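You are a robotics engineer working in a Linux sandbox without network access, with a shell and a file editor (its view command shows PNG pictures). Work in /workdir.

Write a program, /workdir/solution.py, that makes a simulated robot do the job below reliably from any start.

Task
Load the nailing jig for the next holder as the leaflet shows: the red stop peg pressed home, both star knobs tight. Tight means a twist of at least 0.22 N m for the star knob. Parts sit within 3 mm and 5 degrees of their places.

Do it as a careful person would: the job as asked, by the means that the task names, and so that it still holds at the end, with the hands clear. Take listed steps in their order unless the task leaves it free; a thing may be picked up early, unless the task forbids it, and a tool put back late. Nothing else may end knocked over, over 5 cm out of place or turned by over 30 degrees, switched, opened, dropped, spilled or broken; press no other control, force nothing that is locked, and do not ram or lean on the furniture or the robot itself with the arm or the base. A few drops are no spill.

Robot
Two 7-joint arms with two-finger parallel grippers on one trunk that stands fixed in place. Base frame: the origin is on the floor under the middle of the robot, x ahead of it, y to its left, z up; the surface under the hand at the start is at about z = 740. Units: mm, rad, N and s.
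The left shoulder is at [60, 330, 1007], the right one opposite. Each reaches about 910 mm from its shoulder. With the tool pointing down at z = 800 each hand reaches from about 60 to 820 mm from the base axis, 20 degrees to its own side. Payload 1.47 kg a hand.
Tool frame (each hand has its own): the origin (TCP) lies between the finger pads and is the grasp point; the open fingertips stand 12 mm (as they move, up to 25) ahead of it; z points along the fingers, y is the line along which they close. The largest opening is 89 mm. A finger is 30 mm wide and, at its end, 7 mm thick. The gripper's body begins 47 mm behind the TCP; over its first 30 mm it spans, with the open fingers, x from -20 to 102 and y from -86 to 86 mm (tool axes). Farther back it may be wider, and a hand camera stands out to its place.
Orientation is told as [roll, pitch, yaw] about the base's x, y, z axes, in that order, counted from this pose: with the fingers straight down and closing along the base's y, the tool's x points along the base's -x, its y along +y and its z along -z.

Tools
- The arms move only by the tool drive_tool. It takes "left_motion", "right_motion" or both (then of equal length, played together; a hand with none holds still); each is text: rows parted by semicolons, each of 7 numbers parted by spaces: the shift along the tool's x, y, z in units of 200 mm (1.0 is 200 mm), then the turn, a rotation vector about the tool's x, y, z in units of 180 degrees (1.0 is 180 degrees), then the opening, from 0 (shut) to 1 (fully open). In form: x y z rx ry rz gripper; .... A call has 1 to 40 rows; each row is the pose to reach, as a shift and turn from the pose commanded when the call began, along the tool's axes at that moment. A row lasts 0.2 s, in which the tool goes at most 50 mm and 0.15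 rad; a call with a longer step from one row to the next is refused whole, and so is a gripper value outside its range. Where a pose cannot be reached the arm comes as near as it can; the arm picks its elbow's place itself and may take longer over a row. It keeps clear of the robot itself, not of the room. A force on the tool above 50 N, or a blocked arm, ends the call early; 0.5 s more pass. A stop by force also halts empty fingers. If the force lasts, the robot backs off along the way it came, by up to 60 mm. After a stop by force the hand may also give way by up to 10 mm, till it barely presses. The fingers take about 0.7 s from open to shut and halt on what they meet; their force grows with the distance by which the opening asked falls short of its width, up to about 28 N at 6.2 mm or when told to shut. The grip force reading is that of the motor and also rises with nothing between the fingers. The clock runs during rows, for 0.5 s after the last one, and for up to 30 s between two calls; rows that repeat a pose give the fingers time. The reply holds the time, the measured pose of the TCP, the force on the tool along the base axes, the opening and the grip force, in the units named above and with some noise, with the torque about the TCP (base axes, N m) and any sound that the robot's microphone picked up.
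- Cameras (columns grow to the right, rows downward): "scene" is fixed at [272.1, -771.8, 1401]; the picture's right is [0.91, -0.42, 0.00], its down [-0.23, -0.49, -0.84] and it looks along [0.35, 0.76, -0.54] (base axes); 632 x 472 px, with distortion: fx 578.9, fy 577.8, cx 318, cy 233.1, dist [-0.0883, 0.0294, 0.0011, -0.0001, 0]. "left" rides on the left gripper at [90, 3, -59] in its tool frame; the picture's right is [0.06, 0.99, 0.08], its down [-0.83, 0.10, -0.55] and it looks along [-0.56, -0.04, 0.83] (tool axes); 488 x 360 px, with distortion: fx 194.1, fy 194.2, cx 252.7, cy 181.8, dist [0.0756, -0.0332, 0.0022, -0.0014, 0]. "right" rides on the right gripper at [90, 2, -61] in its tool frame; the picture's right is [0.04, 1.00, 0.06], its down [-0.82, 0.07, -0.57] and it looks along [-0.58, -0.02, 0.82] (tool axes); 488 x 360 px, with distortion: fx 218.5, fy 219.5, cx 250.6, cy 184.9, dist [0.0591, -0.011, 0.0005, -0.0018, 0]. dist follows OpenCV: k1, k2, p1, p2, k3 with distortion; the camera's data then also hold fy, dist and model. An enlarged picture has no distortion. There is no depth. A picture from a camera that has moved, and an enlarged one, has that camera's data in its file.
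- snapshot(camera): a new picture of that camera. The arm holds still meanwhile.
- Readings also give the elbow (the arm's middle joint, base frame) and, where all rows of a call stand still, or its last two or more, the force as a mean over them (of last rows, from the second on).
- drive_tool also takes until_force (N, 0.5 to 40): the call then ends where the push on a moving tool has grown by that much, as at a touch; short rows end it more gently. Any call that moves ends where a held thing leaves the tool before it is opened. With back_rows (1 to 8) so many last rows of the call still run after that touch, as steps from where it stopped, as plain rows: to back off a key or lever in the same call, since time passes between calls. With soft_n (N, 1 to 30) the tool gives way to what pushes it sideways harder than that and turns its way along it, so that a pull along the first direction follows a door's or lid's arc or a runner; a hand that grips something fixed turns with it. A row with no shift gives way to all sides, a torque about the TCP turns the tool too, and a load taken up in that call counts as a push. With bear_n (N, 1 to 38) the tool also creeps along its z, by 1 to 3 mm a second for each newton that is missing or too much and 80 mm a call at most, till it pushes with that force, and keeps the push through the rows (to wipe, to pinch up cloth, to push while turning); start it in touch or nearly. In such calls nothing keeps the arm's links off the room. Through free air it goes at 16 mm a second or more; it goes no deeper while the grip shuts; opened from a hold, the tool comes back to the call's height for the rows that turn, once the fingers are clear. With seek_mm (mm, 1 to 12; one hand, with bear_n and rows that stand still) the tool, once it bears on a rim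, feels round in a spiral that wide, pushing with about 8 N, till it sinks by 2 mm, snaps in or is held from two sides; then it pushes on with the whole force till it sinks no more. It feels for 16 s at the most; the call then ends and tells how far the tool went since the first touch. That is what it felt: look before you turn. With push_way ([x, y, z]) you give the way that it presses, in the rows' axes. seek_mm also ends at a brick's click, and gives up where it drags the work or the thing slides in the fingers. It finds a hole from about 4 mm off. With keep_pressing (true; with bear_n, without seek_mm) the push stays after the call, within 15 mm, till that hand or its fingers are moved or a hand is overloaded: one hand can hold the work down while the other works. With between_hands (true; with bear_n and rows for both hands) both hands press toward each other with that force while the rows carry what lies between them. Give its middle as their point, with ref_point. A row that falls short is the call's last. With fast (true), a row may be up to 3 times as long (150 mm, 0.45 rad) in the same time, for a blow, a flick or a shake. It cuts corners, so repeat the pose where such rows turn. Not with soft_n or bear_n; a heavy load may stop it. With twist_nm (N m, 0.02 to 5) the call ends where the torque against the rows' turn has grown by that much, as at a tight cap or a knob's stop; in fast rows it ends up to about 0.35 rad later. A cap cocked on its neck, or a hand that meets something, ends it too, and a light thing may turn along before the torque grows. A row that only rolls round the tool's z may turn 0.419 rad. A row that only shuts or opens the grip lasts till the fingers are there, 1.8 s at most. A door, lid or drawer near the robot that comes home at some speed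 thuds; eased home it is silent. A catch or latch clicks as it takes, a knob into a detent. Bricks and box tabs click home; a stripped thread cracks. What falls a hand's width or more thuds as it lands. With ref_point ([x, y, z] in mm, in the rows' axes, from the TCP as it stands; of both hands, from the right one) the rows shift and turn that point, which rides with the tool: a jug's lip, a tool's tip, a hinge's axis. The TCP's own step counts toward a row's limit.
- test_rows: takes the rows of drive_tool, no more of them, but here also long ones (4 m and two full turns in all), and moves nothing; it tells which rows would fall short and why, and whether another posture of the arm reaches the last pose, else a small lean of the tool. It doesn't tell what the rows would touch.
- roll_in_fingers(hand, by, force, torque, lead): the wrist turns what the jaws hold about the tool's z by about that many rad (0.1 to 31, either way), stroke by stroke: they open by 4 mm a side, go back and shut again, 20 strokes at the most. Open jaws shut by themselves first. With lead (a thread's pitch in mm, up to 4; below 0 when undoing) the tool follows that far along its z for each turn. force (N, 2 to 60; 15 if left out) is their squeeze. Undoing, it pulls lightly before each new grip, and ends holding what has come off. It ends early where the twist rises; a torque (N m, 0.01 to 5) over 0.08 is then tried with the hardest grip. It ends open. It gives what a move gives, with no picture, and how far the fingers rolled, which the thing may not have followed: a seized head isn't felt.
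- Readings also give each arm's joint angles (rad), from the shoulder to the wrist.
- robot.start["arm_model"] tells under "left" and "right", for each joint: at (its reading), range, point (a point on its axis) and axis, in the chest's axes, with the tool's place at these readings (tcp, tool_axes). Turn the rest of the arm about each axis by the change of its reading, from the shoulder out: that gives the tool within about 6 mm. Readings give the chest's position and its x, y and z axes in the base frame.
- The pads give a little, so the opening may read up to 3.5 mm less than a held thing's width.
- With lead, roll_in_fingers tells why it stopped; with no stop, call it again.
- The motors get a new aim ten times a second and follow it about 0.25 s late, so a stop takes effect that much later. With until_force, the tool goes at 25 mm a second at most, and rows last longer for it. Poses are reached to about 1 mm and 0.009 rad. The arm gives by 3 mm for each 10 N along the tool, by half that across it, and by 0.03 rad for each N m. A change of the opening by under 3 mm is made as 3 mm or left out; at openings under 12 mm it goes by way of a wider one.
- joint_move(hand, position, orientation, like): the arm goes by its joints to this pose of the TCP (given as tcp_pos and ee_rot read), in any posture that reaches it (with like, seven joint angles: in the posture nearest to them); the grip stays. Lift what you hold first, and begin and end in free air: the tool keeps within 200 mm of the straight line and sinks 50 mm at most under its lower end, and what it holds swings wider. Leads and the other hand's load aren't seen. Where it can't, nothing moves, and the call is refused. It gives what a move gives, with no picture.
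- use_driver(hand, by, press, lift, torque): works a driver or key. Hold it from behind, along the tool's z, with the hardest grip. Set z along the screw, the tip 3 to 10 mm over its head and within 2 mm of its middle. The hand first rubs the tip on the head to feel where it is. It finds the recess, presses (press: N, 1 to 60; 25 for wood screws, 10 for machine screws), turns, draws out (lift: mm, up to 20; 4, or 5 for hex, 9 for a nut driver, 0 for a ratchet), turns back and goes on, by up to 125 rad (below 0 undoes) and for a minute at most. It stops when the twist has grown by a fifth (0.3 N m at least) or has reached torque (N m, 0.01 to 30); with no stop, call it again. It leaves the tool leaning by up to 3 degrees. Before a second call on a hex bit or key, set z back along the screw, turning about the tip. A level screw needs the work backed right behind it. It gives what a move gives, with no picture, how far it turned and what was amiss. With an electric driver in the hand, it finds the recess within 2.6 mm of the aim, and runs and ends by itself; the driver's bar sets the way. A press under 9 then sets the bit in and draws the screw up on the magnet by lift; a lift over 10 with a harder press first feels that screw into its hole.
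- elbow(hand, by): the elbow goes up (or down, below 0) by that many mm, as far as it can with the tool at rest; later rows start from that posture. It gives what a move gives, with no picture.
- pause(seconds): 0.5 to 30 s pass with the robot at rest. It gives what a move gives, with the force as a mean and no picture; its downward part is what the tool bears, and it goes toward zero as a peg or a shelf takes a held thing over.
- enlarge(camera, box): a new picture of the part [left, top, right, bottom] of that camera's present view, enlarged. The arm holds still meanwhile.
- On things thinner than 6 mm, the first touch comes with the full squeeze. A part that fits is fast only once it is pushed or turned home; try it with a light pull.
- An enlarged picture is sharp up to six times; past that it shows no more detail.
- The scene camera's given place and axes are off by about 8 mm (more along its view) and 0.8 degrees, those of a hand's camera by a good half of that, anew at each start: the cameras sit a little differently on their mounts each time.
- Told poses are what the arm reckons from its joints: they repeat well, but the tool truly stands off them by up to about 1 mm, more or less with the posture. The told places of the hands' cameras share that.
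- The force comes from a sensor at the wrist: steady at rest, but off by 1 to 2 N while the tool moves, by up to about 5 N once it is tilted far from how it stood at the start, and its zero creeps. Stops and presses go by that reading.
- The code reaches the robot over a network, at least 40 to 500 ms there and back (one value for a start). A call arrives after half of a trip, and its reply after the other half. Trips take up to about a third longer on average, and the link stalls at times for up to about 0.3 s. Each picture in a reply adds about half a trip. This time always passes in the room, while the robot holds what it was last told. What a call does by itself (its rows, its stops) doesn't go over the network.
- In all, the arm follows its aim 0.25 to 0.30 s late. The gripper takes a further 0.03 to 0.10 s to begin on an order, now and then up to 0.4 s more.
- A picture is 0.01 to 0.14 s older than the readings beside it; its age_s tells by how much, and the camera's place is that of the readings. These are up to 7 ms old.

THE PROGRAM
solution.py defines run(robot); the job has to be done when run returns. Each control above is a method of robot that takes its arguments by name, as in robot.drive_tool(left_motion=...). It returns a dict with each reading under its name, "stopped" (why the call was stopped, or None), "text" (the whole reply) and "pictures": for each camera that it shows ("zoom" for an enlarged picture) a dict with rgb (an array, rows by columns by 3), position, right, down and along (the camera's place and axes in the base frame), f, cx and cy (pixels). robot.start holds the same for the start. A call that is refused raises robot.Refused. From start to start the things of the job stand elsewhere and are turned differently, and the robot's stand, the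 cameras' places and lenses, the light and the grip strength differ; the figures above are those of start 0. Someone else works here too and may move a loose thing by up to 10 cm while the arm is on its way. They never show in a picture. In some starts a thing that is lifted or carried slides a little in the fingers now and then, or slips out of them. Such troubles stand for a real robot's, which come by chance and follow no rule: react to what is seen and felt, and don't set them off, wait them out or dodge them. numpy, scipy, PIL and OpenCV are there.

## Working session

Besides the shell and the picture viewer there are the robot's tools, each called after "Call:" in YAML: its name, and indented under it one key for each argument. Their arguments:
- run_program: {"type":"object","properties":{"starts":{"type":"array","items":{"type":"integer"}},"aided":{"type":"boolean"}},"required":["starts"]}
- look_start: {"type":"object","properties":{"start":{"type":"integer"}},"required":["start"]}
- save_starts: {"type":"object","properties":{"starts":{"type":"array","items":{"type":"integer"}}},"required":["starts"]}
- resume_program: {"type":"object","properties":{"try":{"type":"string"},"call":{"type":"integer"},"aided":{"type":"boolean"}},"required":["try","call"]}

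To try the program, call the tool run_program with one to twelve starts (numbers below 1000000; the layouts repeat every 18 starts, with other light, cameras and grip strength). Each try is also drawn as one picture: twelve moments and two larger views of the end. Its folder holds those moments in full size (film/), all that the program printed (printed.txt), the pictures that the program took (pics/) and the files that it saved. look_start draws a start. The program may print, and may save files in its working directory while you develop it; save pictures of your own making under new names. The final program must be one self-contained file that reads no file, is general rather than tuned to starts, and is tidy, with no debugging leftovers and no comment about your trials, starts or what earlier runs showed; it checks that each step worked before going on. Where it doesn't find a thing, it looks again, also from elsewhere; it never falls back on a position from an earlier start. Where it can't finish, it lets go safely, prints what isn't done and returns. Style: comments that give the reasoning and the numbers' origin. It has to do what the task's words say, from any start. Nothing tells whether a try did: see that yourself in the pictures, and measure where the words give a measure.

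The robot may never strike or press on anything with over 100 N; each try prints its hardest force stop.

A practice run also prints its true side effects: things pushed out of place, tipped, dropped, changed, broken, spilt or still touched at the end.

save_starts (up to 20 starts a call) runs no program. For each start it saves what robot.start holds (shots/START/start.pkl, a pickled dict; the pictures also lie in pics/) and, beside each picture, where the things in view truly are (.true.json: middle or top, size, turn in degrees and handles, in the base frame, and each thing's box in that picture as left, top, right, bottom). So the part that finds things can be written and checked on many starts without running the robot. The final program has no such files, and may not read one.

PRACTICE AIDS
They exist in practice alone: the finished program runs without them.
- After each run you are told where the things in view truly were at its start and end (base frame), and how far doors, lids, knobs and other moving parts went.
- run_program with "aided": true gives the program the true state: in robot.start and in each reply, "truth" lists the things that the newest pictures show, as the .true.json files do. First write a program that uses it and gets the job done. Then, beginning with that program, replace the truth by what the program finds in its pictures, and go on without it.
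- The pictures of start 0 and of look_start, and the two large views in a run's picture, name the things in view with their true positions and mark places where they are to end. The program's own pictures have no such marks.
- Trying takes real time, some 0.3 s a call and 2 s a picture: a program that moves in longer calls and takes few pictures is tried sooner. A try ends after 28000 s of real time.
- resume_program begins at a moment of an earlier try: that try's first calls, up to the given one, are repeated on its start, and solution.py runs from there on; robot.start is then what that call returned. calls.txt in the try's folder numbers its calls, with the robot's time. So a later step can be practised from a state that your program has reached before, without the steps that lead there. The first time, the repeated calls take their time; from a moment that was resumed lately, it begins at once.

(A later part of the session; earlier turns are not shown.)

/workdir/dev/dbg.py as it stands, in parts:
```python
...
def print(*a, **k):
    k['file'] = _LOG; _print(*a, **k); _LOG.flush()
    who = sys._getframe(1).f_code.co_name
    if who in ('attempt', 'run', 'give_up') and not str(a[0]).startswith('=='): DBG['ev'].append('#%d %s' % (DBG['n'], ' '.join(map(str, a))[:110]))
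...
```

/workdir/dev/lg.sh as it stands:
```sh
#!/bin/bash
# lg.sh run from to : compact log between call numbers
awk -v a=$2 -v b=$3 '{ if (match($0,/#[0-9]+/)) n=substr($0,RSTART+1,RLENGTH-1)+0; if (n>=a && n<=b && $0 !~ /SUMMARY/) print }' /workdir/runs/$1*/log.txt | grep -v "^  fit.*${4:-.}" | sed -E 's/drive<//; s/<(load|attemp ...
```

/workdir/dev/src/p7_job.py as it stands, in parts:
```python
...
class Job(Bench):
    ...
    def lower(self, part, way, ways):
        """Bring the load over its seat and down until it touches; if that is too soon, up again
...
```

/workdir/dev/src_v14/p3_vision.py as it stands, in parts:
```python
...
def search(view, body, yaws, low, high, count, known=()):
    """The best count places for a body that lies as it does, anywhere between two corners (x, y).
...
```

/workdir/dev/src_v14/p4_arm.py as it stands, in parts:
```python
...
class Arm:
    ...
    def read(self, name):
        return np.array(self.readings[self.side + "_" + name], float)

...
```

View /workdir/dev/a.png

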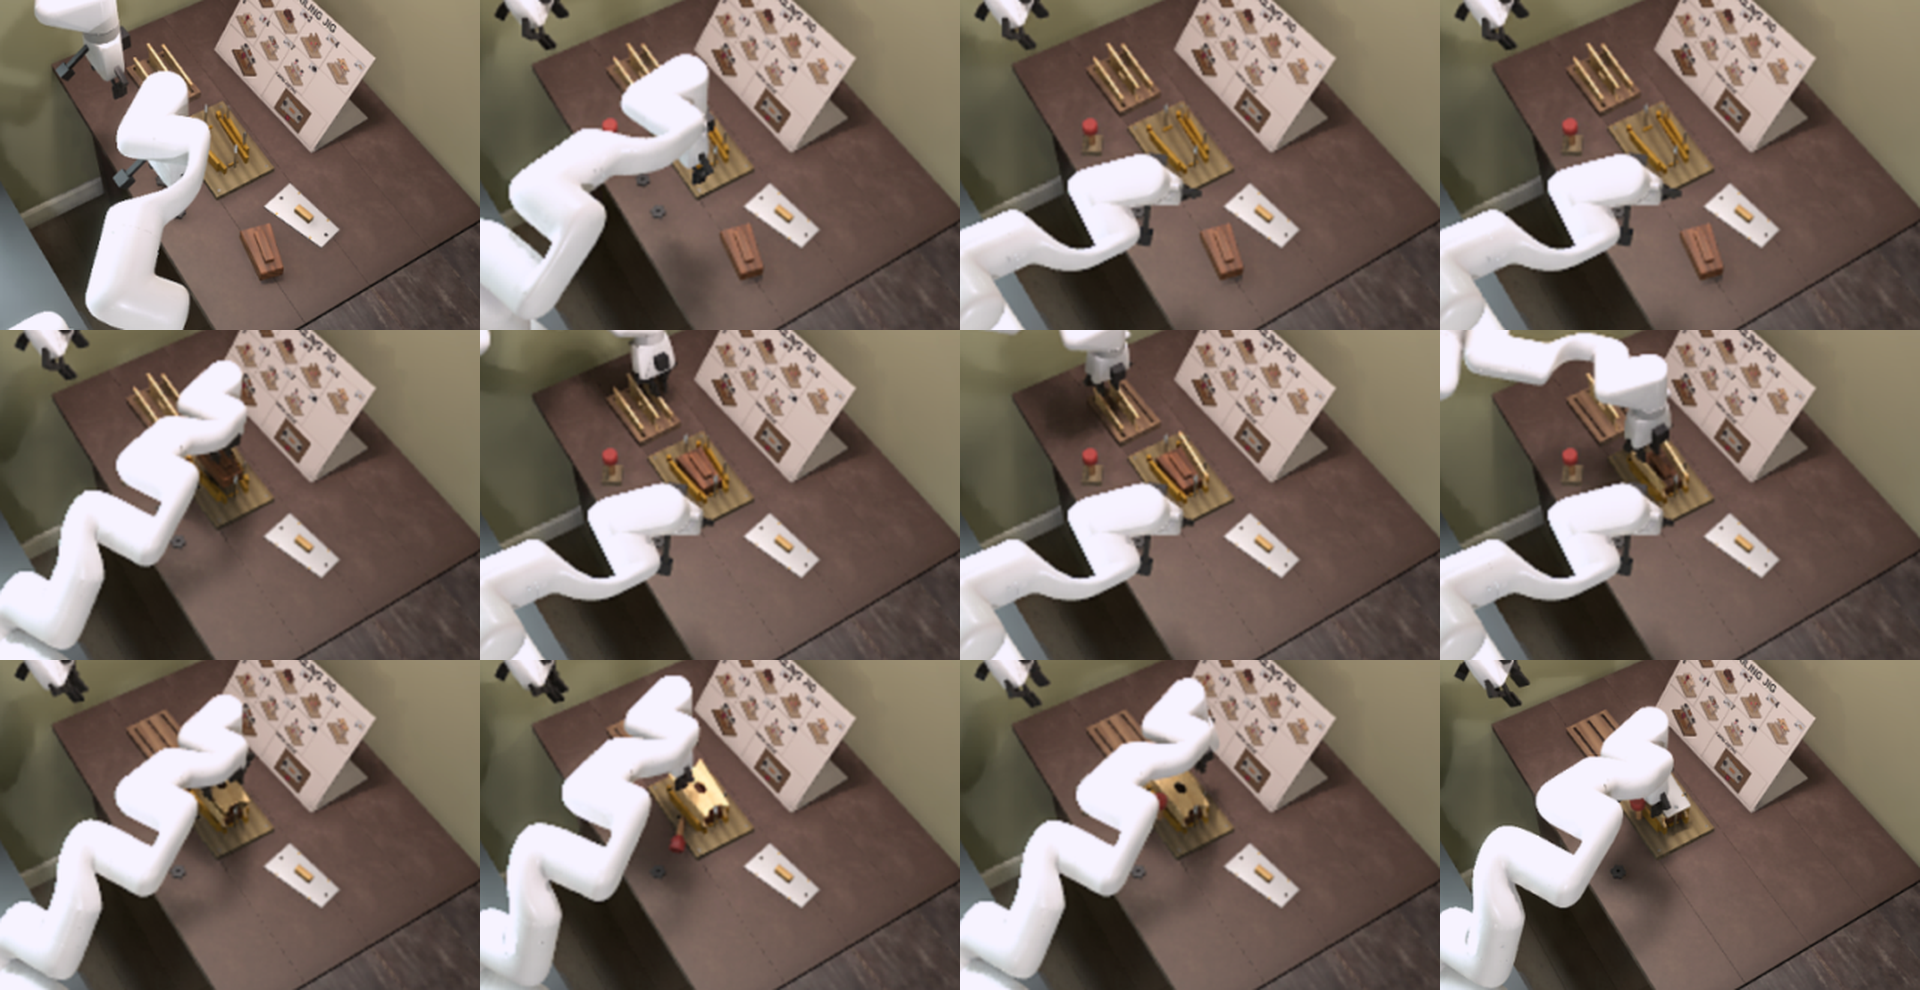

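```bash
cd /workdir/dev; W=200 ./lg.sh 066_start167 205 250; ls ../runs/066_start167/ov | sed -n '/^2[1-4]/p'
```

```text
 see #207 examine face 0.60 at [664. -21.4 831.3] yaw -93.1 moved [-0.46 0.16 -1.04] [0.08 -0.16 -0.06] 
 GAUGE #207 examine face r 0.62 jig [0.26 -0.38 -0.15] [-0.03 0.14 -0.04] body [663.9 -21.4 831.3]
 EXAMINE #207 face slat (array([-0.6 , 0.51, 0.43]), '0.9')
== step 5 seat the stop peg call #207 cpu 106
 WAY straight ('right', 'cost 0.0', 'w 37.8 op 61.8', 'tips', array([0. , 0. , 57.6]), 'tilt 0 yaw -0') cpu 0.4
 #208 t379 r go<travel<pick [662.7 -30.8 886.1] yaw -92.8 tilt 0.9 F [0.7 0.3 0.4] op 88.9 
 #209 t381 r swing<travel<pick<fetch [485.9 107.5 886.2] yaw -0.3 tilt 0.4 F [0.7 0.1 0.4] op 88.9 
 #210 t383 r open_to<pick<fetch [486. 107.6 886.2] yaw -0.4 tilt 0.3 F [0.7 0.1 0.3] op 61.9 
 see #212 sight peg 0.71 at [485.6 107.2 760.6] yaw -0.1 moved [-0.84 -0.28 -0.49] [0.08 0.42 0.18] 
 #213 t384 r go<take<pick [486.4 107.2 876.7] yaw 0.1 tilt 0.3 F [0.9 0.5 0.7] op 61.9 uf5 
 see #215 sight peg 0.70 at [485.8 107.2 760.3] yaw 0.1 moved [0.16 0.01 -0.27] [0.06 0.13 0.12] 
 #216 t386 r go<take<pick [486.7 107.3 872.] yaw 0.1 tilt 0.7 F [0.7 0.4 0.5] op 61.9 uf5 
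 #217 t389 r feel<take<pick [487. 107.3 842.] yaw 0.1 tilt 0.7 F [0.8 0.3 0.4] op 61.9 uf5 
 #218 t390 r open_to<take<pick [486.8 107. 842.2] yaw 0.1 tilt 0.7 F [0.9 0.2 0.5] op 37.2 
 #219 t393 r go<pick<fetch [486.6 106.3 882.] yaw 0.1 tilt 0.7 F [0.6 0.1 0.2] op 37.2 uf35 
 WAY placing ('right', 'cost 0.0', 'w 37.8 op 53.8', 'tips', array([0. , 0. , 57.6]), 'tilt 0 yaw -3') cpu 0.1
 #220 t394 r go<travel<visit [486.4 106.8 968.3] yaw 0.1 tilt 0.7 F [0.6 -0.1 0.1] op 37.2 
 #221 t396 r swing<travel<visit<lower [602.7 -17. 968.4] yaw -3.0 tilt 0.3 F [0.8 0.3 0.2] op 37.2 
 see #225 measure peg 0.61 at [603. -17.4 886.8] yaw -3.0 moved [0.65 -0.36 0.24] [-0.33 0.06 0.05] 
 GAUGE #225 measure peg r 0.62 jig [-0.09 -0.42 -0.2] [-0.08 -0.02 -0.12] body [603. -17.4 886.7]
 #226 t407 r go<lower [602.8 -18.3 855.] yaw -3.0 tilt 0.8 F [0.7 0. -0.3] op 37.2 uf8 
 see #230 measure peg 0.69 at [602.2 -18.1 773.4] yaw -2.9 moved [-0.45 0.02 0.11] [0.02 0.19 0.03] 
 GAUGE #230 measure peg r 0.69 jig [0.19 0.15 -0.1] [-0.06 -0.01 -0.14] body [602.2 -18.1 773.4]
 #231 t412 r go<lower [603.4 -18.7 856.1] yaw -3.5 tilt 0.3 F [0.7 0. 0.] op 37.2 uf8 
 #232 t414 r feel<lower [604.8 -18.2 846.6] yaw -3.5 tilt 0.3 F [1.3 0.2 0.8] op 37.2 uf8 r11 TOUCH
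 #233 t416 r open_to<release [603.5 -18.3 846.8] yaw -3.5 tilt 0.3 F [0.4 0.4 0.6] op 54.1 
 #234 t418 r go<release [603.9 -18.5 887.3] yaw -3.5 tilt 0.3 F [0.7 0.3 0.3] op 54.1 heard: thud, thud
 see #238 examine peg 0.11 at [605.4 -19.5 757.6] yaw -93.3 moved [0.87 -1.05 -7.28] [0.42 -0.66 -89.97] 
 GAUGE #238 examine peg r 0.11 jig [0.12 -0.09 -0.15] [-0.01 0.01 -0.1] body [605.8 -19.7 757.5]
 EXAMINE #238 stop peg None
 #239 t422 r go<travel<visit [603.4 -19.2 896.6] yaw -3.5 tilt 0.2 F [0.6 0.1 0.4] op 54.1 
 #240 t423 r swing<travel<visit<confirm [643.5 -21.3 938.8] yaw -10.1 tilt 0.2 F [0.8 0. 0.1] op 54.1 
 see #244 examine peg 0.12 at [604.1 -20.1 762.5] yaw -3.3 moved [-0.09 -1.6 -2.97] [-0.15 -0.07 0.05] 
 GAUGE #244 examine peg r 0.12 jig [0.25 -0.73 0.21] [-0.14 0.02 -0.06] body [604. -20.2 762.7]
 EXAMINE #244 stop peg None
Could not seat the stop peg: the stop peg is not in its seat.
 #245 t429 l recover<run [449.7 249.5 1070.] yaw -45.0 tilt 27.8 F [-0.3 0.3 0.4] op 21.6 {'seconds': 1.5} 
 #246 t432 r go<recover [643.2 -21.3 989.5] yaw -10.0 tilt 0.2 F [0.5 0.3 0.2] op 54.1 uf10 
== step 5 seat the stop peg call #246 cpu 120
 #247 t433 r swing<travel<visit<scour [589.1 -18.5 949.1] yaw -0.1 tilt 0.1 F [0.8 0.4 0.3] op 54.1 
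 #248 t434 r go<scour<stock [589.5 -18.5 949.1] yaw -0.1 tilt 0.2 F [0.9 0.2 0.3] op 54.1 
 #250 t435 r go<scour<stock [619.9 -18.9 949.4] yaw -0.2 tilt 0.2 F [0.9 0.4 0.5] op 54.1 
212_sight_peg_53.jpg
215_sight_peg_54.jpg
225_measure_peg_55.jpg
230_measure_peg_56.jpg
238_examine_peg_57.jpg
244_examine_peg_58.jpg
```

```bash
cd /workdir/dev; cat src/p2_shapes.py; sed -n 1,140p src/p5_plan.py
```

```text
# --------------------------------------------------------------------------
# The things. Sizes are measured from enlarged pictures; all things share one scale, which is
# found anew on the jig. Tapered parts have x toward the narrow end, and z up.
# --------------------------------------------------------------------------
UPRIGHT = frame(EX, EZ, -EY, [0, 0, 0])    # stands an outline up in the x-z plane
ACROSS = frame(EY, EZ, EX, [0, 0, 0])      # stands it up in the y-z plane
TAPER = 4.72                               # of the jig, core, face slat and guide, each side
PLATE_THICK = 18.3
STUD_X, STUD_TOP = 72.6, 96.2
PEG_HOLE = (0.0, -62.8)
PINS = (-46.58, 44.5)                      # along the far fence
SLAT_THICK = 7.55
SIDE_TOP = 73.35                           # the side slats' level edge, over the plate
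SIDE_TAPER, SIDE_HALF, FACE_HALF = 3.6, 27.99, 41.89
CORE_BODY, CORE_TOP, CORE_HANDLE = 40.3, 59.0, 21.6
GUIDE_THICK, GUIDE_TOP, GUIDE_HANDLE = 6.0, 28.0, 18.0
KNOB_TOP, HUB_HIGH, HUB_WIDE = 17.1, 6.0, 17.2
PEG_TOP, PEG_HEAD, PEG_TIP = 84.1, 39.4, 13.0     # from its shoulder, which rests on the hole's rim
BLOCK_TOP = 21.8
SLOT_PITCH, SLOT_FLOOR = 45.47, 8.0


def side_frame(side):
    """Along the core's flank, on the far (+1) or the near (-1) side of the jig."""
    return shift(0, side * 33.75, 0) @ turn(EZ, -side * TAPER)


def jig_shape():
    """Origin: the middle of the plate's top; y runs toward the two pins."""
    shape = Shape().prism(oblong(125.87, 85.81), -PLATE_THICK, 0)
    for x, y in oblong(111.05, 70.71):
        shape.mark(circle(3.09), shift(x, y, 0.3))
    shape.mark(circle(6.09), shift(*PEG_HOLE, 0))
    ramp = [(-75.73, 0), (78.23, 0), (78.23, 27.21), (-75.73, 7.82)]
    stop = [(-89.15, 0), (-75.67, 0), (-75.67, 17.94), (-78.02, 23.15), (-89.15, 23.15)]
    fence = np.array([(8.62, 0), (18.56, 0), (18.56, 38.34), (10.82, 38.34), (8.62, 34.2)])
    core_stop = np.array([(61.14, 0), (66.72, 0), (66.72, 9.07), (63.0, 9.07), (61.14, 5.87)])
    for s in (-1, 1):
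        shape.prism(ramp, *sorted([0, -s * 8.75]), side_frame(s) @ UPRIGHT)
        shape.prism(stop, *sorted([s * 0.77, -s * 9.41]), side_frame(s) @ UPRIGHT)
        shape.prism((fence * (s, 1))[::s], -62.9, 62.16, side_frame(s) @ ACROSS)
        shape.prism((core_stop * (s, 1))[::s], -14.17, 14.17, UPRIGHT)
        shape.lathe([(3.85, 0), (3.85, STUD_TOP - 1.9), (3.02, STUD_TOP)], shift(s * STUD_X))
    for along in PINS:
        shape.lathe([(3.98, 35.3), (3.98, 83.7), (1.5, 89.0)],
                    side_frame(1) @ shift(along, 12.94), round_rings=(0, 1))
    return shape


def tapered(length, width, degrees=TAPER):
    """The outline from -length to length that is twice this wide in its middle."""
    rise = np.tan(np.radians(degrees)) * length
    return mirrored([(-length, -width - rise), (length, -width + rise)])


def add_handle(shape, length, width, low, high, radius):
    """A bar with rounded corners and top edges."""
    def ring(inset, z):
        arc = np.radians([0, 30, 60, 90])
        return level(np.concatenate([
            corner + (radius - inset) * np.c_[np.cos(arc + a), np.sin(arc + a)]
            for corner, a in zip(oblong(length - radius, width - radius),
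                                 np.radians([180, 270, 0, 90]))]), z)
    rings = [ring(0, low)] + [ring(radius * i, high - radius * d) for i, d in
                              ((0, 1), (0.134, 0.5), (0.5, 0.134), (0.95, 0))]
    return shape.loft(rings, smooth=range(16), round_rings=(1, 2, 4))


def core_shape():
    """A chamfered block with a handle; origin in the middle of its underside."""
    rings = [level(tapered(60.52 - inset, 33.43 - inset), z)
             for inset, z in ((1.9, 0), (0, 3.5), (0, CORE_BODY - 4.1), (2.0, CORE_BODY))]
    return add_handle(Shape().loft(rings), 40.42, CORE_HANDLE / 2, CORE_BODY, CORE_TOP, 2.4)


def guide_shape():
    """A plate with two stud holes, four nail holes and a handle; origin as for the core."""
    shape = Shape().prism(tapered(86.75, 41.5), 0, GUIDE_THICK)
    for s in (-1, 1):
        shape.mark(circle(4.62), shift(s * STUD_X, 0, GUIDE_THICK))
        for t in (-1, 1):
            shape.mark(circle(2.93), shift(s * 50.43, t * (37.59 - s * 4.15), GUIDE_THICK + 0.2))
    return add_handle(shape, 24.0, GUIDE_HANDLE / 2, GUIDE_THICK, GUIDE_TOP, 3.0)


def slat_shape(length, width, degrees, ears, notch_x, notch_y):
    """A tapered board with a notch in each end; origin in its middle, z through its thickness."""
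    (_, wide), (_, narrow) = tapered(length, width, degrees)[:2]
    outline = mirrored([(notch_x[0], -notch_y[0]), (-length, wide + ears[0]), (-length, wide),
                        (length, narrow), (length, narrow + ears[1]), (notch_x[1], -notch_y[1])])
    shape = Shape().prism(outline, -SLAT_THICK / 2, SLAT_THICK / 2)
    # Seen edge on, only the short edges tell where a slat ends: they count threefold.
    shape.edges += shape.edges[-len(outline):] * 2
    shape.smooth += [False] * len(outline) * 2
    return shape


def knob_shape():
    """Six lobes, one of them along x."""
    def star(inset, z):
        radius = 17.28 + 1.83 * np.cos(np.arange(72) * np.pi / 6) - inset
        return level(radius[:, None] * circle(1.0, 72), z)
    rings = [star(0.88, HUB_HIGH), star(0, HUB_HIGH + 1.2), star(0, KNOB_TOP - 1.2), star(0.88, KNOB_TOP)]
    shape = Shape().loft(rings, smooth=True, round_rings=(1, 2))
    shape.lathe([(HUB_WIDE / 2, 0), (HUB_WIDE / 2, HUB_HIGH)])
    # Black on black, the hub hardly shows; the hole tells which side is up, and counts threefold.
    for end in (shift(0, 0, KNOB_TOP), turn(EX, 180)) * 3:
        shape.mark(circle(4.28), end)
    # Turned over, it may lie on the same spot, or with its star in the same place.
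    sides = [np.eye(4)] + [shift(0, 0, z) @ turn(EX, 180) for z in (KNOB_TOP, KNOB_TOP + HUB_HIGH)]
    shape.rivals = [turn(EZ, yaw) @ side for side in sides for yaw in range(0, 60, 10)][1:]
    return shape


def peg_shape():
    profile = [(9.06, 0), (9.06, 42.7), (PEG_HEAD / 2, 58.75), (PEG_HEAD / 2, 80.9), (17.3, PEG_TOP)]
    return Shape().lathe(profile, round_rings=(2,)).lathe([(6.0, -PEG_TIP), (6.0, 0)])


def leanings(slat):
    """The moves of a slat as it rocks in its slot, which is 2 mm wider than it and 16 mm deep."""
    foot = (SIDE_HALF if slat.kind == "side" else FACE_HALF) - 8
    return np.array([shift(0, -foot) @ turn(EX, lean) @ shift(0, foot) for lean in (0, -7, 7)])


def rack_shape():
    """The stand in whose three slots the slats wait."""
    shape = Shape().prism(oblong(93.1, 65.69), 0, 23.6)
    for slot in (-1, 0, 1):
        shape.mark(oblong(83.04, 4.73), shift(0, slot * SLOT_PITCH, 23.6))
    return shape


def tip_ahead(opening):
    """How far the fingertips stand ahead of the TCP. Each swings on a 55 mm link, from the 12 mm
    that the robot's data give for the open hand to at most 25 mm."""
    return 12.0 + np.sqrt(55.0 ** 2 - (opening / 2 - 8.935) ** 2) - 42.04


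@lru_cache(maxsize=200)
def finger_shape(opening):
    """Pad, plate and rib of both fingers, in the tool frame."""
    def blade(width, end, radius):
        arc = np.radians([0, 30, 60, 90])
        corner = np.c_[width - radius * (1 - np.cos(arc)), end - radius * (1 - np.sin(arc))]
        return np.r_[[(-width, -44), (width, -44)], corner, corner[::-1] * (-1, 1)]
    shape = Shape()
    for half_turn in (0, 180):
        place = turn(EZ, half_turn) @ shift(0, -opening / 2, tip_ahead(opening)) @ UPRIGHT
        for outline, inner, outer in ((blade(14.57, -1.09, 2.7), 0, 1.97),
                                      (blade(15.89, 0, 3.6), 1.97, 6.88),
                                      (blade(7.93, -8.4, 4.75), 6.88, 10.76)):
            shape.prism(outline, inner, outer, place, smooth=range(2, 10))
    return shape


@lru_cache(maxsize=200)
def hand_shape(opening):
    """Roughly the knuckles, the palm, the wrist and the box on its back."""
    root, half = tip_ahead(opening) - 38.0, opening / 2
    shape = Shape()
    for half_turn in (0, 180):
        knuckle = [(half, root), (half + 16, root), (half + 38, root - 24), (62, -80), (0, -80)]
        shape.prism(knuckle[::-1], -18, 18, turn(EZ, half_turn) @ ACROSS)
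    shape.prism(oblong(20, 36), -76, -47).prism(oblong(40, 56), -250, -76)
    return shape.prism(oblong(11, 24), -140, -85, shift(-50))


def camera_shape(x, y, z):
    """The hand's camera with its lens at this place, and the bracket that runs to the wrist."""
    outline = [(x + 14, z + 11), (x - 15, z - 6), (40, -150), (40, -190), (x + 38, z - 25)]
    return Shape().prism(outline, -18, 18, shift(0, y, 0) @ UPRIGHT)


SHAPES = {
    "jig": jig_shape(), "core": core_shape(), "guide": guide_shape(), "knob": knob_shape(),
    "peg": peg_shape(), "rack": rack_shape(),
    "leaflet": Shape().prism(oblong(260, 0.5), 0, 330),
    "block": Shape().prism(oblong(26.25, 26.25), 0, BLOCK_TOP),
    "side": slat_shape(76.69, SIDE_HALF, SIDE_TAPER, (3.5, 3.3), (-65.8, 65.8), (17.59, 10.29)),
    "face": slat_shape(79.65, FACE_HALF, TAPER, (5.5, 5.2), (-66.56, 65.91), (27.0, 16.2)),
}
KINDS = {shape: kind for kind, shape in SHAPES.items()}


# --------------------------------------------------------------------------
# The leaflet, and ways to bring a part to its seat
# --------------------------------------------------------------------------
def side_seat(side):
    return side_frame(side) @ shift(-0.4, side * 4.2, 45.42) @ turn(EY, -SIDE_TAPER) @ UPRIGHT


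# Seats are in the jig's frame. From hover mm above its seat, clear of what guides it, a part goes
# down by touch, until the force; it is in if it stops at most short mm above the seat. The forces
# are well over the 2 N by which the sensor errs on the move. The peg still has to be pressed in by
# 5 mm, and a knob screwed down by 7 mm.
Part = namedtuple("Part", "name kind seat hover force short")
GUIDE_LEVEL = SIDE_TOP + SLAT_THICK + 1.2  # the slats' edges are not quite level
FACE = Part("face slat", "face", shift(0, 0, SIDE_TOP + SLAT_THICK / 2 + 0.4), 20, 5, 2.5)
PARTS = [
    Part("core", "core", np.eye(4), 42, 10, 2.5),
    Part("far side slat", "side", side_seat(1), 38, 5, 2.5),
    Part("near side slat", "side", side_seat(-1), 38, 5, 2.5),
    FACE,
    Part("stop peg", "peg", shift(*PEG_HOLE, 0), 17, 8, 9.0),
    Part("nail guide", "guide", shift(0, 0, GUIDE_LEVEL), 18, 6, 2.5),
    Part("left knob", "knob", shift(-STUD_X, 0, GUIDE_LEVEL + GUIDE_THICK), 13, 4, 9.5),
    Part("right knob", "knob", shift(STUD_X, 0, GUIDE_LEVEL + GUIDE_THICK), 13, 4, 9.5),
]

# The turns that leave a part looking the same.
TURNS = {
    "core": [np.eye(4)], "guide": [np.eye(4)],
    "side": [np.eye(4), turn(EX, 180)], "face": [np.eye(4), turn(EX, 180)],
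    "knob": [turn(EZ, yaw) for yaw in range(0, 360, 60)],
    "peg": [turn(EZ, yaw) for yaw in range(0, 360, 30)],
}

STEEPEST = 62.0                            # a hand tilted further would lie on the table
Grip = namedtuple("Grip", "cost tool width")       # the tool's pose in the part's frame
Way = namedtuple("Way", "arm grip pose opening")   # the part's pose, and the opening to come and go
Stroke = namedtuple("Stroke", "arm start track dragging")      # of shut fingers that shift a part


def back(tool, distance):
    """The tool drawn back along its fingers."""
    return tool @ shift(0, 0, -distance)


def pinches(kind, s):
    """Where the fingertips may stand on a part of scale s: (cost, place, width).

    The place's z points to the hand, and the fingers close along its y. Deep pinches near the
    middle cost least; the dear ones serve a part that has fallen over.
    """
    below, flank = turn(EX, 180), turn(EX, -90)

    def across(half, taper, x):
        """A tapered part meets the pads at their edge, 14.6 mm from their middle."""
        return 2 * (half * s - np.tan(np.radians(taper)) * (x - 14.6))

    if kind in ("core", "guide"):
        base, length, width = (CORE_BODY, 80.8, CORE_HANDLE) if kind == "core" else (GUIDE_THICK, 48, GUIDE_HANDLE)
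        for up in (3.5, 6, 8.5, 11):
            yield 3 + up / 5, shift(0, 0, base * s + up) @ turn(EZ, 90), length * s
            for x in (0, -18, 18) if kind == "core" else (0,):
                yield up / 5 + abs(x) / 12, shift(x, 0, base * s + up), width * s
    if kind == "core":
        for x in (-42, 0, 42):
            yield 4, below @ shift(x, 0, -20), across(33.43, TAPER, x)
            for side in (-1, 1):
                ledge = shift(x, side * (33.43 * s - 13), CORE_BODY * s / 2) @ turn(EX, -side * 90)
                yield 4, turn(EZ, -side * TAPER) @ ledge, CORE_BODY * s
    if kind == "guide":
        for x in (25, 45):
            yield 4 + x / 25, below @ shift(x, 0, -9), across(41.5, TAPER, x)
    if kind in ("side", "face"):
        half, taper = (SIDE_HALF, SIDE_TAPER) if kind == "side" else (FACE_HALF, TAPER)
        for x in (0, -22, 22, -48, 48, -70, 70):
            for depth in (22, 17, 12):
                place = turn(EZ, -taper) @ shift(x, half * s - depth, 0) @ flank
                yield abs(x) / 25 + (22 - depth) / 8, place, SLAT_THICK * s
        for x in (0, 10, 14, 18, 22, -45, 45, 62, -70, 70):
            width = across(half, taper, x)
            for cost, beyond in ((0, 2), (1, -1.5), (3, -3)):
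                place = shift(x, 0, -SLAT_THICK * s / 2 - beyond)
                yield cost + (x / 28) ** 2 + max(0, width - 81) / 1.5, place, width
    if kind == "peg":
        yield 0, shift(0, 0, (PEG_TOP - 24) * s), PEG_HEAD * s
        yield 4, shift(0, 0, 22 * s) @ turn(EY, 90) @ shift(0, 0, -8), 18.1 * s
    if kind == "knob":
        for yaw, width in ((0, 35.5), (-10, 37), (10, 37), (-20, 37.8), (20, 37.8), (30, 38)):
            for x, up in ((0, 4), (-5, 4), (5, 4), (0, 9.5)):
                yield abs(yaw) / 6 + abs(x) / 4 + (up - 4) / 4, turn(EZ, yaw) @ shift(x, 0, up), width * s
        yield 4, below @ shift(0, 0, 1.7 - HUB_HIGH * s), HUB_WIDE * s


@lru_cache(maxsize=None)
def grips_on(kind, scale):
    """Each pinch with the camera to either side and the wrist leaning in the pads' plane: that
    gains reach, and lets two hands hold one part. A knob is to be turned, so it is held straight."""
    leans = (0,) if kind == "knob" else (0, -10, 10, -20, 20, -30, 30, 45, 60)
    return [Grip(cost, back(alike @ place @ turn(EZ, side) @ DOWN @ turn(EY, lean), tip_ahead(width)), width)
            for cost, place, width in pinches(kind, scale) if width < WIDEST - 4
            for alike in TURNS[kind] for side in (0, 180) for lean in leans]


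def tilt_of(tool):
    return angle(tool[:3, 2], -EZ)


def strain(arm, tool):
    """What speaks against a pose: a tilted tool, a stretched arm, and a wrist far from the roll
    that has the camera on the robot's side and most of a turn to the right left."""
    x, y, _ = back(tool, 250)[:3, 3] - arm.shoulder
    roll = wrap(yaw_of(tool @ DOWN) - np.degrees(np.arctan2(y, x)) + 45)
    tilt = tilt_of(tool) / 22
    return tilt + tilt ** 2 + max(0.0, np.hypot(x, y) - 600) / 70 + abs(roll) / 180


def on_table(jig, points):
    """The table's front edge runs 245 mm before the jig's middle."""
    return apply(inv(jig.pose), points)[..., 1].min() > -220


def lane(body, ahead):
    """The points of the body's surface in a strip through its middle."""
    points = body.surface(1.5)
    return points[np.abs(np.cross(points - points.mean(0), ahead)[:, 2]) < 3]


class Obstacles:
    """Points, and planes as poses whose z points into the free side."""

    def __init__(self, points, planes=()):
        self.tree, self.planes = cKDTree(points, balanced_tree=False), planes

    def miss(self, points, gap):
        """Whether all these points keep this far off."""
        if any(((points - plane[:3, 3]) @ plane[:3, 2]).min() < gap - 0.5 for plane in self.planes):
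            return False
        near = points[np.all((points > self.tree.mins - gap) & (points < self.tree.maxes + gap), axis=1)]
        return not len(near) or self.tree.query(near, distance_upper_bound=gap)[0].min() >= gap
```

```bash
cd /workdir/dev; python - <<'E'
import glob,re,numpy as np
rows=[]
for f in sorted(glob.glob('/workdir/runs/0[4-6]*/log.txt')):
    L=open(f).read().split('\n')
    jz=None
    for i,l in enumerate(L):
        m=re.search(r'fit #\d+ calibrate jig \S+ at \[\s*(\S+)\s+(\S+)\s+(\S+)\s*\]',l)
        if m: jz=float(m.group(3))
        if 'GAUGE' in l and 'measure peg' in l:
            g=i
            # following lines
            nxt=L[i+1:i+12]
            if len(nxt)>1 and 'feel<lower' in nxt[1]:
                def pos(s): return np.array([float(x) for x in re.search(r'\[([^\]]*)\]',s).group(1).split()])
                prev=[p for p in L[i-4:i] if re.match(r'\s+#\d+',p)][-1]
                b=np.array([float(x) for x in re.search(r'body \[([^\]]*)\]',l).group(1).split()])
                t0=pos(prev); t1=pos(nxt[0]); t2=pos(nxt[1])
                ex=[e for e in nxt if 'EXAMINE' in e]
                thud=any('thud' in e for e in nxt[:5])
                if jz: print(f.split('/')[3], 'h %.1f'%(b[2]+t2[2]-t0[2]-jz), 'dxy',(t2-t1)[:2].round(1), 'TOUCH' if 'touch' in nxt[1].lower() else '', 'THUD' if thud else '', re.sub(r'\s+',' ',ex[0])[22:70] if ex else nxt[2][:50])
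E
```

```text
047_start106 h 3.3 dxy [ 1.5 -0.5] TOUCH   (array([0.02, 0.24, 3.85]), '0.3')
047_start107 h 4.7 dxy [ 1.7 -0.4] TOUCH   (array([0.05, 0.15, 5.02]), '1.0')
047_start108 h 3.7 dxy [1.4 0.3] TOUCH   (array([-0.03, 0.34, 4.62]), '0.5')
047_start109 h 5.0 dxy [ 0.8 -0.5] TOUCH   (array([-0.07, 0.08, 5.65]), '0.8')
047_start110 h 5.5 dxy [ 0.9 -0.3] TOUCH   (array([0.01, 0.14, 4.99]), '0.7')
047_start111 h 8.2 dxy [1.7 0.1] TOUCH   (array([0.15, 0.27, 8.12]), '0.5')
047_start112 h 4.4 dxy [ 1.1 -0.6] TOUCH   (array([-0.13, -0.02, 4.85]), '0.5')
047_start113 h 3.1 dxy [0.4 0.2] TOUCH   (array([-0.03, 0.26, 4.05]), '0.3')
047_start114 h 4.4 dxy [ 0.3 -0.5] TOUCH   (array([0.07, 0.15, 5.18]), '0.6')
047_start115 h 5.7 dxy [0.8 0.1] TOUCH   (array([-0.07, 0.13, 6.02]), '0.7')
047_start116 h 3.3 dxy [ 0.2 -0.4] TOUCH   (array([-0.08, 0.35, 3.97]), '0.3')
047_start117 h 4.2 dxy [1.1 0.2] TOUCH   (array([-0.13, 0.21, 3.55]), '0.2')
048_start118 h 4.5 dxy [0.2 0.3] TOUCH   (array([-0.06, 0.24, 4.88]), '0.5')
048_start119 h 5.7 dxy [0.7 0.1] TOUCH   (array([0.01, 0.21, 4.93]), '0.3')
048_start120 h 5.7 dxy [ 1.1 -0.1] TOUCH   (array([-0.09, 0.15, 5.39]), '0.7')
048_start121 h 4.9 dxy [-0.2  0.5] TOUCH   (array([-0.14, 0.08, 5.32]), '0.4')
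048_start122 h 3.5 dxy [ 1.6 -0.4] TOUCH   (array([0.01, 0.28, 4.94]), '0.7')
048_start123 h 3.6 dxy [ 1.2 -0.4] TOUCH   (array([-0.09, 0.06, 3.78]), '0.7')
048_start124 h 4.1 dxy [1.2 0.5] TOUCH   (array([0.1 , 0.44, 4.74]), '0.6')
048_start125 h 4.5 dxy [1.9 0.2] TOUCH   (array([0.06, 0.26, 5.03]), '0.6')
048_start126 h 7.6 dxy [0.7 0.3] TOUCH   (array([-0.12, 0.19, 7.78]), '0.5')
048_start127 h 4.3 dxy [0.2 0.2] TOUCH   (array([-0.07, 0.08, 4.21]), '0.1')
048_start128 h 6.7 dxy [ 0.9 -0.4] TOUCH   (array([0. , 0.07, 6.38]), '0.5')
048_start129 h 4.9 dxy [1.5 0.7] TOUCH   (array([-0.18, 0.2 , 5.28]), '1.0')
049_start130 h 4.7 dxy [0.8 0.4] TOUCH   (array([-0.12, 0.01, 4.37]), '0.2')
049_start131 h 5.1 dxy [0.8 0.6] TOUCH   (array([-0.09, 0.24, 5.4 ]), '1.0')
049_start132 h 4.6 dxy [0.6 0. ] TOUCH   (array([-0.05, 0.15, 4.72]), '0.6')
049_start133 h 6.9 dxy [0.4 0.5] TOUCH   (array([-0.29, -0.49, 9.44]), '1.1')
049_start134 h 5.2 dxy [ 0.2 -0.2] TOUCH   (array([-0.03, 0.15, 5.7 ]), '0.5')
049_start135 h 5.1 dxy [ 0.8 -0.2] TOUCH   (array([-0.07, 0.33, 4.8 ]), '0.7')
049_start136 h 7.4 dxy [0.9 0.2] TOUCH   (array([-0.1 , 0.3 , 6.82]), '0.5')
049_start137 h 6.3 dxy [0.4 0. ] TOUCH   (array([-0.1 , 0.03, 5.17]), '0.2')
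049_start138 h 4.4 dxy [ 1.6 -0.2] TOUCH   (array([0.22, 1.02, 3.78]), '0.2')
049_start139 h 4.6 dxy [ 0.6 -1.2] TOUCH   (array([-0.04, 0.19, 3.67]), '0.2')
049_start140 h 4.2 dxy [0.6 0.3] TOUCH   (array([0.08, 0.14, 4.78]), '0.6')
049_start141 h 4.5 dxy [ 0.8 -0.1] TOUCH   (array([-0.05, 0.2 , 5.32]), '0.5')
051_start153 h 9.1 dxy [1.5 0.4] TOUCH   (array([-0.17, 0.38, 8.62]), '0.4')
066_start154 h 5.7 dxy [ 1.1 -0.6] TOUCH   (array([-0.16, 0.01, 4.79]), '0.7')
066_start155 h 6.2 dxy [1.1 0. ] TOUCH   (array([0.08, 0.28, 5.26]), '0.6')
066_start156 h 4.9 dxy [ 0.7 -0.7] TOUCH   (array([-0.11, 0.16, 5.28]), '0.1')
066_start157 h 4.0 dxy [ 1.  -0.3] TOUCH   (array([-0.07, 0.32, 3.72]), '0.6')
066_start158 h 4.5 dxy [ 1.7 -0.2] TOUCH   (array([-0.03, 0.18, 5.13]), '0.5')
066_start159 h 5.0 dxy [ 1.2 -0.6] TOUCH   (array([-0.06, 0.1 , 4.62]), '0.8')
066_start160 h 6.0 dxy [ 1.6 -0.1] TOUCH   (array([-0.01, 0.06, 6.46]), '0.4')
066_start162 h 4.7 dxy [0.5 0.4] TOUCH   (array([-0.04, 0.15, 5.45]), '0.1')
066_start163 h 5.1 dxy [0.6 0.2] TOUCH   (array([-0.07, 0.02, 5.68]), '0.5')
066_start164 h 6.0 dxy [ 0.8 -0.1] TOUCH   (array([0.08, 0.02, 5.7 ]), '0.2')
066_start165 h 4.6 dxy [1.2 1. ] TOUCH   (array([-0.13, 0.23, 5.15]), '0.5')
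066_start167 h 9.3 dxy [1.4 0.5] TOUCH THUD  None
066_start167 h 7.5 dxy [-0.1 -0.9] TOUCH   (array([0.15, 0.09, 6.19]), '0.3')
```

```bash
cd /workdir/dev; cat src/p4_arm.py; python st.py 066_start167 225 230 238
```

```text
# --------------------------------------------------------------------------
# The arms
# --------------------------------------------------------------------------
DOWN = np.diag([-1.0, 1.0, -1.0, 1.0])     # the tool at roll = pitch = yaw = 0
WIDEST = 88.8                              # what the opening reads when fully open
WRIST = 120.0                              # the forearm bulges 110 mm beside the wrist's first joint
OVER_ALL = 135.0                           # the studs, the tallest things, end 115 mm over the table


class Trouble(Exception):
    """A step did not work out; the job then looks at how things are and tries again."""


def pointing_down(x, y, z, yaw):
    """A tool pose; at yaw 0 the camera is on the robot's side of the hand."""
    return shift(x, y, z) @ turn(EZ, yaw) @ DOWN


def camera_pose(picture):
    axes = Rotation.from_matrix(np.c_[picture["right"], picture["down"], picture["along"]])
    return frame(*axes.as_matrix().T, picture["position"])


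class Arm:
    """One arm, its gripper and its camera; readings is shared and always the newest."""

    def __init__(self, robot, readings, side):
        self.robot, self.readings, self.side = robot, readings, side
        self.sign = 1 if side == "left" else -1
        self.model = readings["arm_model"][side]
        self.chest = frame(*np.array(readings["chest axes"]), readings["chest position"])
        self.shoulder = apply(self.chest, self.model["point"][0])
        self.asked = WIDEST
        self.load = self.grip = None       # the body in the fingers, and how it was taken
        self.fix = np.eye(4)               # the true camera in the frame of the told one
        self.wall = shift(0, 450) @ turn(EX, 90)       # z points into the room; measured with the jig
        self.lens = self.call("snapshot", camera=side)["pictures"][side]
        self.mount = inv(self.tool) @ camera_pose(self.lens)
        self.camera = camera_shape(*self.mount[:3, 3])
        self.aim = self.tool               # the pose last commanded, as far as it is known

    def call(self, name, **arguments):
        """Every call also tells whether the load is still there: no part is thinner than 5 mm."""
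        reply = getattr(self.robot, name)(**arguments)
        self.readings.update(reply)
        if self.load and name != "pause" and (self.opening < 3 or "left the tool" in reply["text"]):
            raise Trouble("it has slipped out of the fingers")
        return reply

    def read(self, name):
        return np.array(self.readings[self.side + "_" + name], float)

    @property
    def tool(self):
        rotation = Rotation.from_euler("xyz", self.read("ee_rot")).as_matrix()
        return frame(*rotation.T, self.read("tcp_pos")) @ DOWN

    @property
    def opening(self):
        return float(self.read("opening"))

    def true_grip(self):
        """The grip as the load now sits in it, rather than as it was meant."""
        return self.grip._replace(tool=inv(self.load.pose))

    def outline(self, opening):
        """Points on the fingers, and on the rest of the hand, in the tool frame."""
        opening = round(2 * opening) / 2
        return (finger_shape(opening).surface(2.5),
                np.r_[hand_shape(opening).surface(6.0), self.camera.surface(6.0)])

    def bulk(self):
        """Points on the hand as it is now, and on its load."""
        return np.concatenate(self.outline(self.opening) + ((self.load.surface(4.0),) if self.load else ()))

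    def chain(self, joints):
        """The tool's pose and a point and the direction of each joint's axis."""
        T, points, axes = self.chest, [], []
        for q, at, point, axis in zip(joints, *(self.model[k] for k in ("at", "point", "axis"))):
            point, axis = np.array(point), unit(np.array(axis))
            points.append(apply(T, point))
            axes.append(T[:3, :3] @ axis)
            T = T @ shift(*point) @ turn(axis, np.degrees(q - at)) @ shift(*-point)
        return T @ frame(*self.model["tool_axes"], self.model["tcp"]), np.array(points), np.array(axes)

    def posture(self, goal):
        """The plain posture at this pose, or None: joint 3 at zero, so that the elbow stays over
        the line from shoulder to wrist. Left to itself the elbow drifts out toward the wall."""
        # By the arm's model the wrist bends 250 mm behind the TCP, within 800 mm of the shoulder.
        hub = apply(goal, [0.0, 0.0, -250.0]) - self.shoulder
        if np.linalg.norm(hub) > 800:
            return None
        bearing = np.arctan2(hub[1], hub[0])
        # Start from the tool pointing down, and lean it over to the goal in a few damped steps.
        # A radian weighs as much as 300 mm, about the length of a link.
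        lean = np.cross(-EZ, goal[:3, 2])
        lean = unit(lean) * np.radians(angle(-EZ, goal[:3, 2]))
        upright = step_of(np.r_[0, 0, 0, -lean]) @ goal
        roll = wrap(self.sign * (yaw_of(upright @ DOWN) - np.degrees(bearing)) - 180.0)
        joints = np.array([-self.sign * bearing, 0.3, 0.0, 1.5, 0.0, 1.3, np.radians(roll)])
        for share in np.minimum(np.arange(40) / 12.0, 1.0):
            aim = step_of(np.r_[0, 0, 0, lean * share]) @ upright
            aim[:3, 3] = self.shoulder + hub + 250.0 * aim[:3, 2]
            tool, points, axes = self.chain(joints)
            error = np.r_[(aim - tool)[:3, 3] / 300.0, six_of(aim @ inv(tool))[3:]]
            if share == 1.0 and np.linalg.norm(error) < 1e-3:
                joints[6] = np.radians(wrap(np.degrees(joints[6])))
                low, high = np.array(self.model["range"]).T
                clear = apply(inv(self.wall), points[4])[2] > WRIST
                return joints if clear and np.all((joints > low + 0.1) & (joints < high - 0.1)) else None
            J = np.r_[np.cross(axes, tool[:3, 3] - points).T / 300.0, axes.T]
            J[:, 2] = 0.0
            step = J.T @ np.linalg.solve(J @ J.T + 1e-4 * np.eye(6), error)
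            joints += step * min(1.0, 0.3 / np.abs(step).max())
        return None

    def follows(self, poses):
        """Whether the arm can come down from over all things and go through these poses. With the
        hand nearly in line with the forearm the wrist would whirl round, and throw the elbow out."""
        over = raised(poses[0], 130)
        over[:2, 3] += 0.1 * (self.shoulder - over[:3, 3])[:2]
        postures = list(takewhile(lambda joints: joints is not None, map(self.posture, [*poses, over])))
        return len(postures) > len(poses) and np.ptp(postures, axis=0)[4:].max() < 0.8

    def drawn_in(self, tool, most):
        """The pose, drawn toward the shoulder by up to most mm if it is out of reach; or None."""
        inward = unit((self.shoulder - tool[:3, 3]) * (1, 1, 0))
        poses = (shift(*inward * distance) @ tool for distance in range(0, most + 1, 4))
        return next((pose for pose in poses if self.posture(pose) is not None), None)

    def drive(self, poses, **stops):
        """Rows count from the commanded pose, which is not told. It is reckoned along, and drawn
        a little toward the measured pose, which strays from it by some 0.5 mm at each move."""
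        back, grip = inv(self.aim), np.clip(self.asked / WIDEST, 0.0, 1.0)
        steps = [six_of(back @ pose) / np.repeat([200.0, np.pi], 3) for pose in poses]
        rows = ";".join(" ".join("%.5f" % v for v in (*step, grip)) for step in steps)
        reply = self.call("drive_tool", **{self.side + "_motion": rows}, **stops)
        lost = reply["stopped"] or differ(poses[-1], self.tool, 2.5, 1.5)
        self.aim = self.tool if lost else poses[-1] @ step_of(0.25 * six_of(inv(poses[-1]) @ self.tool))
        return reply

    def go(self, goal, speed=30.0, **stops):
        """Go straight, at most speed mm a row, gently at both ends; False if the arm was stopped."""
        six = six_of(inv(self.aim) @ goal)
        # The sine profile's longest step is pi / 2 of the mean; a row may turn by 0.15 rad.
        count = np.pi / 2 * max(np.linalg.norm(six[:3]) / speed, np.linalg.norm(six[3:]) / 0.12)
        count = int(np.clip(np.ceil(count), 1, 40))
        shares = 0.5 - 0.5 * np.cos(np.arange(1, count + 1) * np.pi / count)
        return not self.drive([self.aim @ step_of(six * share) for share in shares], **stops)["stopped"]

    def feel(self, goal, force, speed=1.5):
        """Creep straight on; True at a touch. The arm stops 0.25 s late, which at 1.5 mm a row
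        is 2 mm or 6 N more."""
        six = six_of(inv(self.aim) @ goal)
        count = int(np.clip(np.ceil(np.linalg.norm(six[:3]) / speed), 1, 40))
        path = [self.aim @ step_of(six * k / count) for k in range(1, count + 1)]
        return bool(self.drive(path, until_force=force)["stopped"])

    def swing(self, goal, splits=3):
        """Go by the joints, through free air, into the plain posture at the goal."""
        joints = self.posture(goal)
        if joints is None:
            raise Trouble("a pose is out of the %s arm's reach" % self.side)
        angles = Rotation.from_matrix((goal @ DOWN)[:3, :3]).as_euler("xyz")
        try:
            reply = self.call("joint_move", hand=self.side, position=goal[:3, 3].tolist(),
                              orientation=angles.tolist(), like=joints.tolist())
        except self.robot.Refused as refusal:
            if not splits:
                raise Trouble("the %s arm was refused: %s" % (self.side, refusal))
            # A long way may be refused where its halves are not.
            self.swing(self.chain((self.read("joint angles") + joints) / 2)[0], splits - 1)
            return self.swing(goal, splits - 1)
        self.aim = self.tool if reply["stopped"] else goal
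        if reply["stopped"]:
            raise Trouble("the %s arm was stopped: %s" % (self.side, reply["stopped"]))

    def rest_force(self):
        """The force as a mean over rows that stand still."""
        self.drive([self.aim] * 3)
        return self.read("ft_force")

    def open_to(self, opening):
        self.asked = min(opening, WIDEST)
        self.drive([self.aim] * 2)

    def boxes(self, points, margin, count):
        """Up to count boxes of the picture that show these points and margin mm around them."""
        lens, size = self.lens, np.array(self.lens["rgb"].shape[1::-1])
        q = apply(inv(self.tool @ self.mount @ self.fix), points).reshape(-1, 3)
        depth = np.maximum(q[:, 2:], 20.0)
        at, rim = np.array([lens["cx"], lens["cy"]]) + lens["f"] * q[:, :2] / depth, lens["f"] * margin / depth
        low, high = np.clip(at - rim, 0, size), np.clip(at + rim, 0, size)

        def share(group):
            return (high[group].max(0) - low[group].min(0)) / size
        groups = [np.arange(len(at))]
        # Halve the largest box again and again; a picture is sharp up to six times.
        while len(groups) < count and share(groups[-1]).max() > 0.2:
            group = groups.pop()
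            along = at[group, share(group).argmax()]
            first = along <= (along.min() + along.max()) / 2
            groups = sorted(groups + [g for g in (group[first], group[~first]) if len(g)],
                            key=lambda g: share(g).max())
            if first.all():
                break
        for group in groups:
            half = size / 2 * np.clip(share(group).max(), 1 / 6, 1.0)
            middle = np.clip((low[group].min(0) + high[group].max(0)) / 2, half, size - half)
            yield [int(round(v)) for v in (*(middle - half), *(middle + half))]
['225_measure_peg_55.jpg', '230_measure_peg_56.jpg', '238_examine_peg_57.jpg']
```

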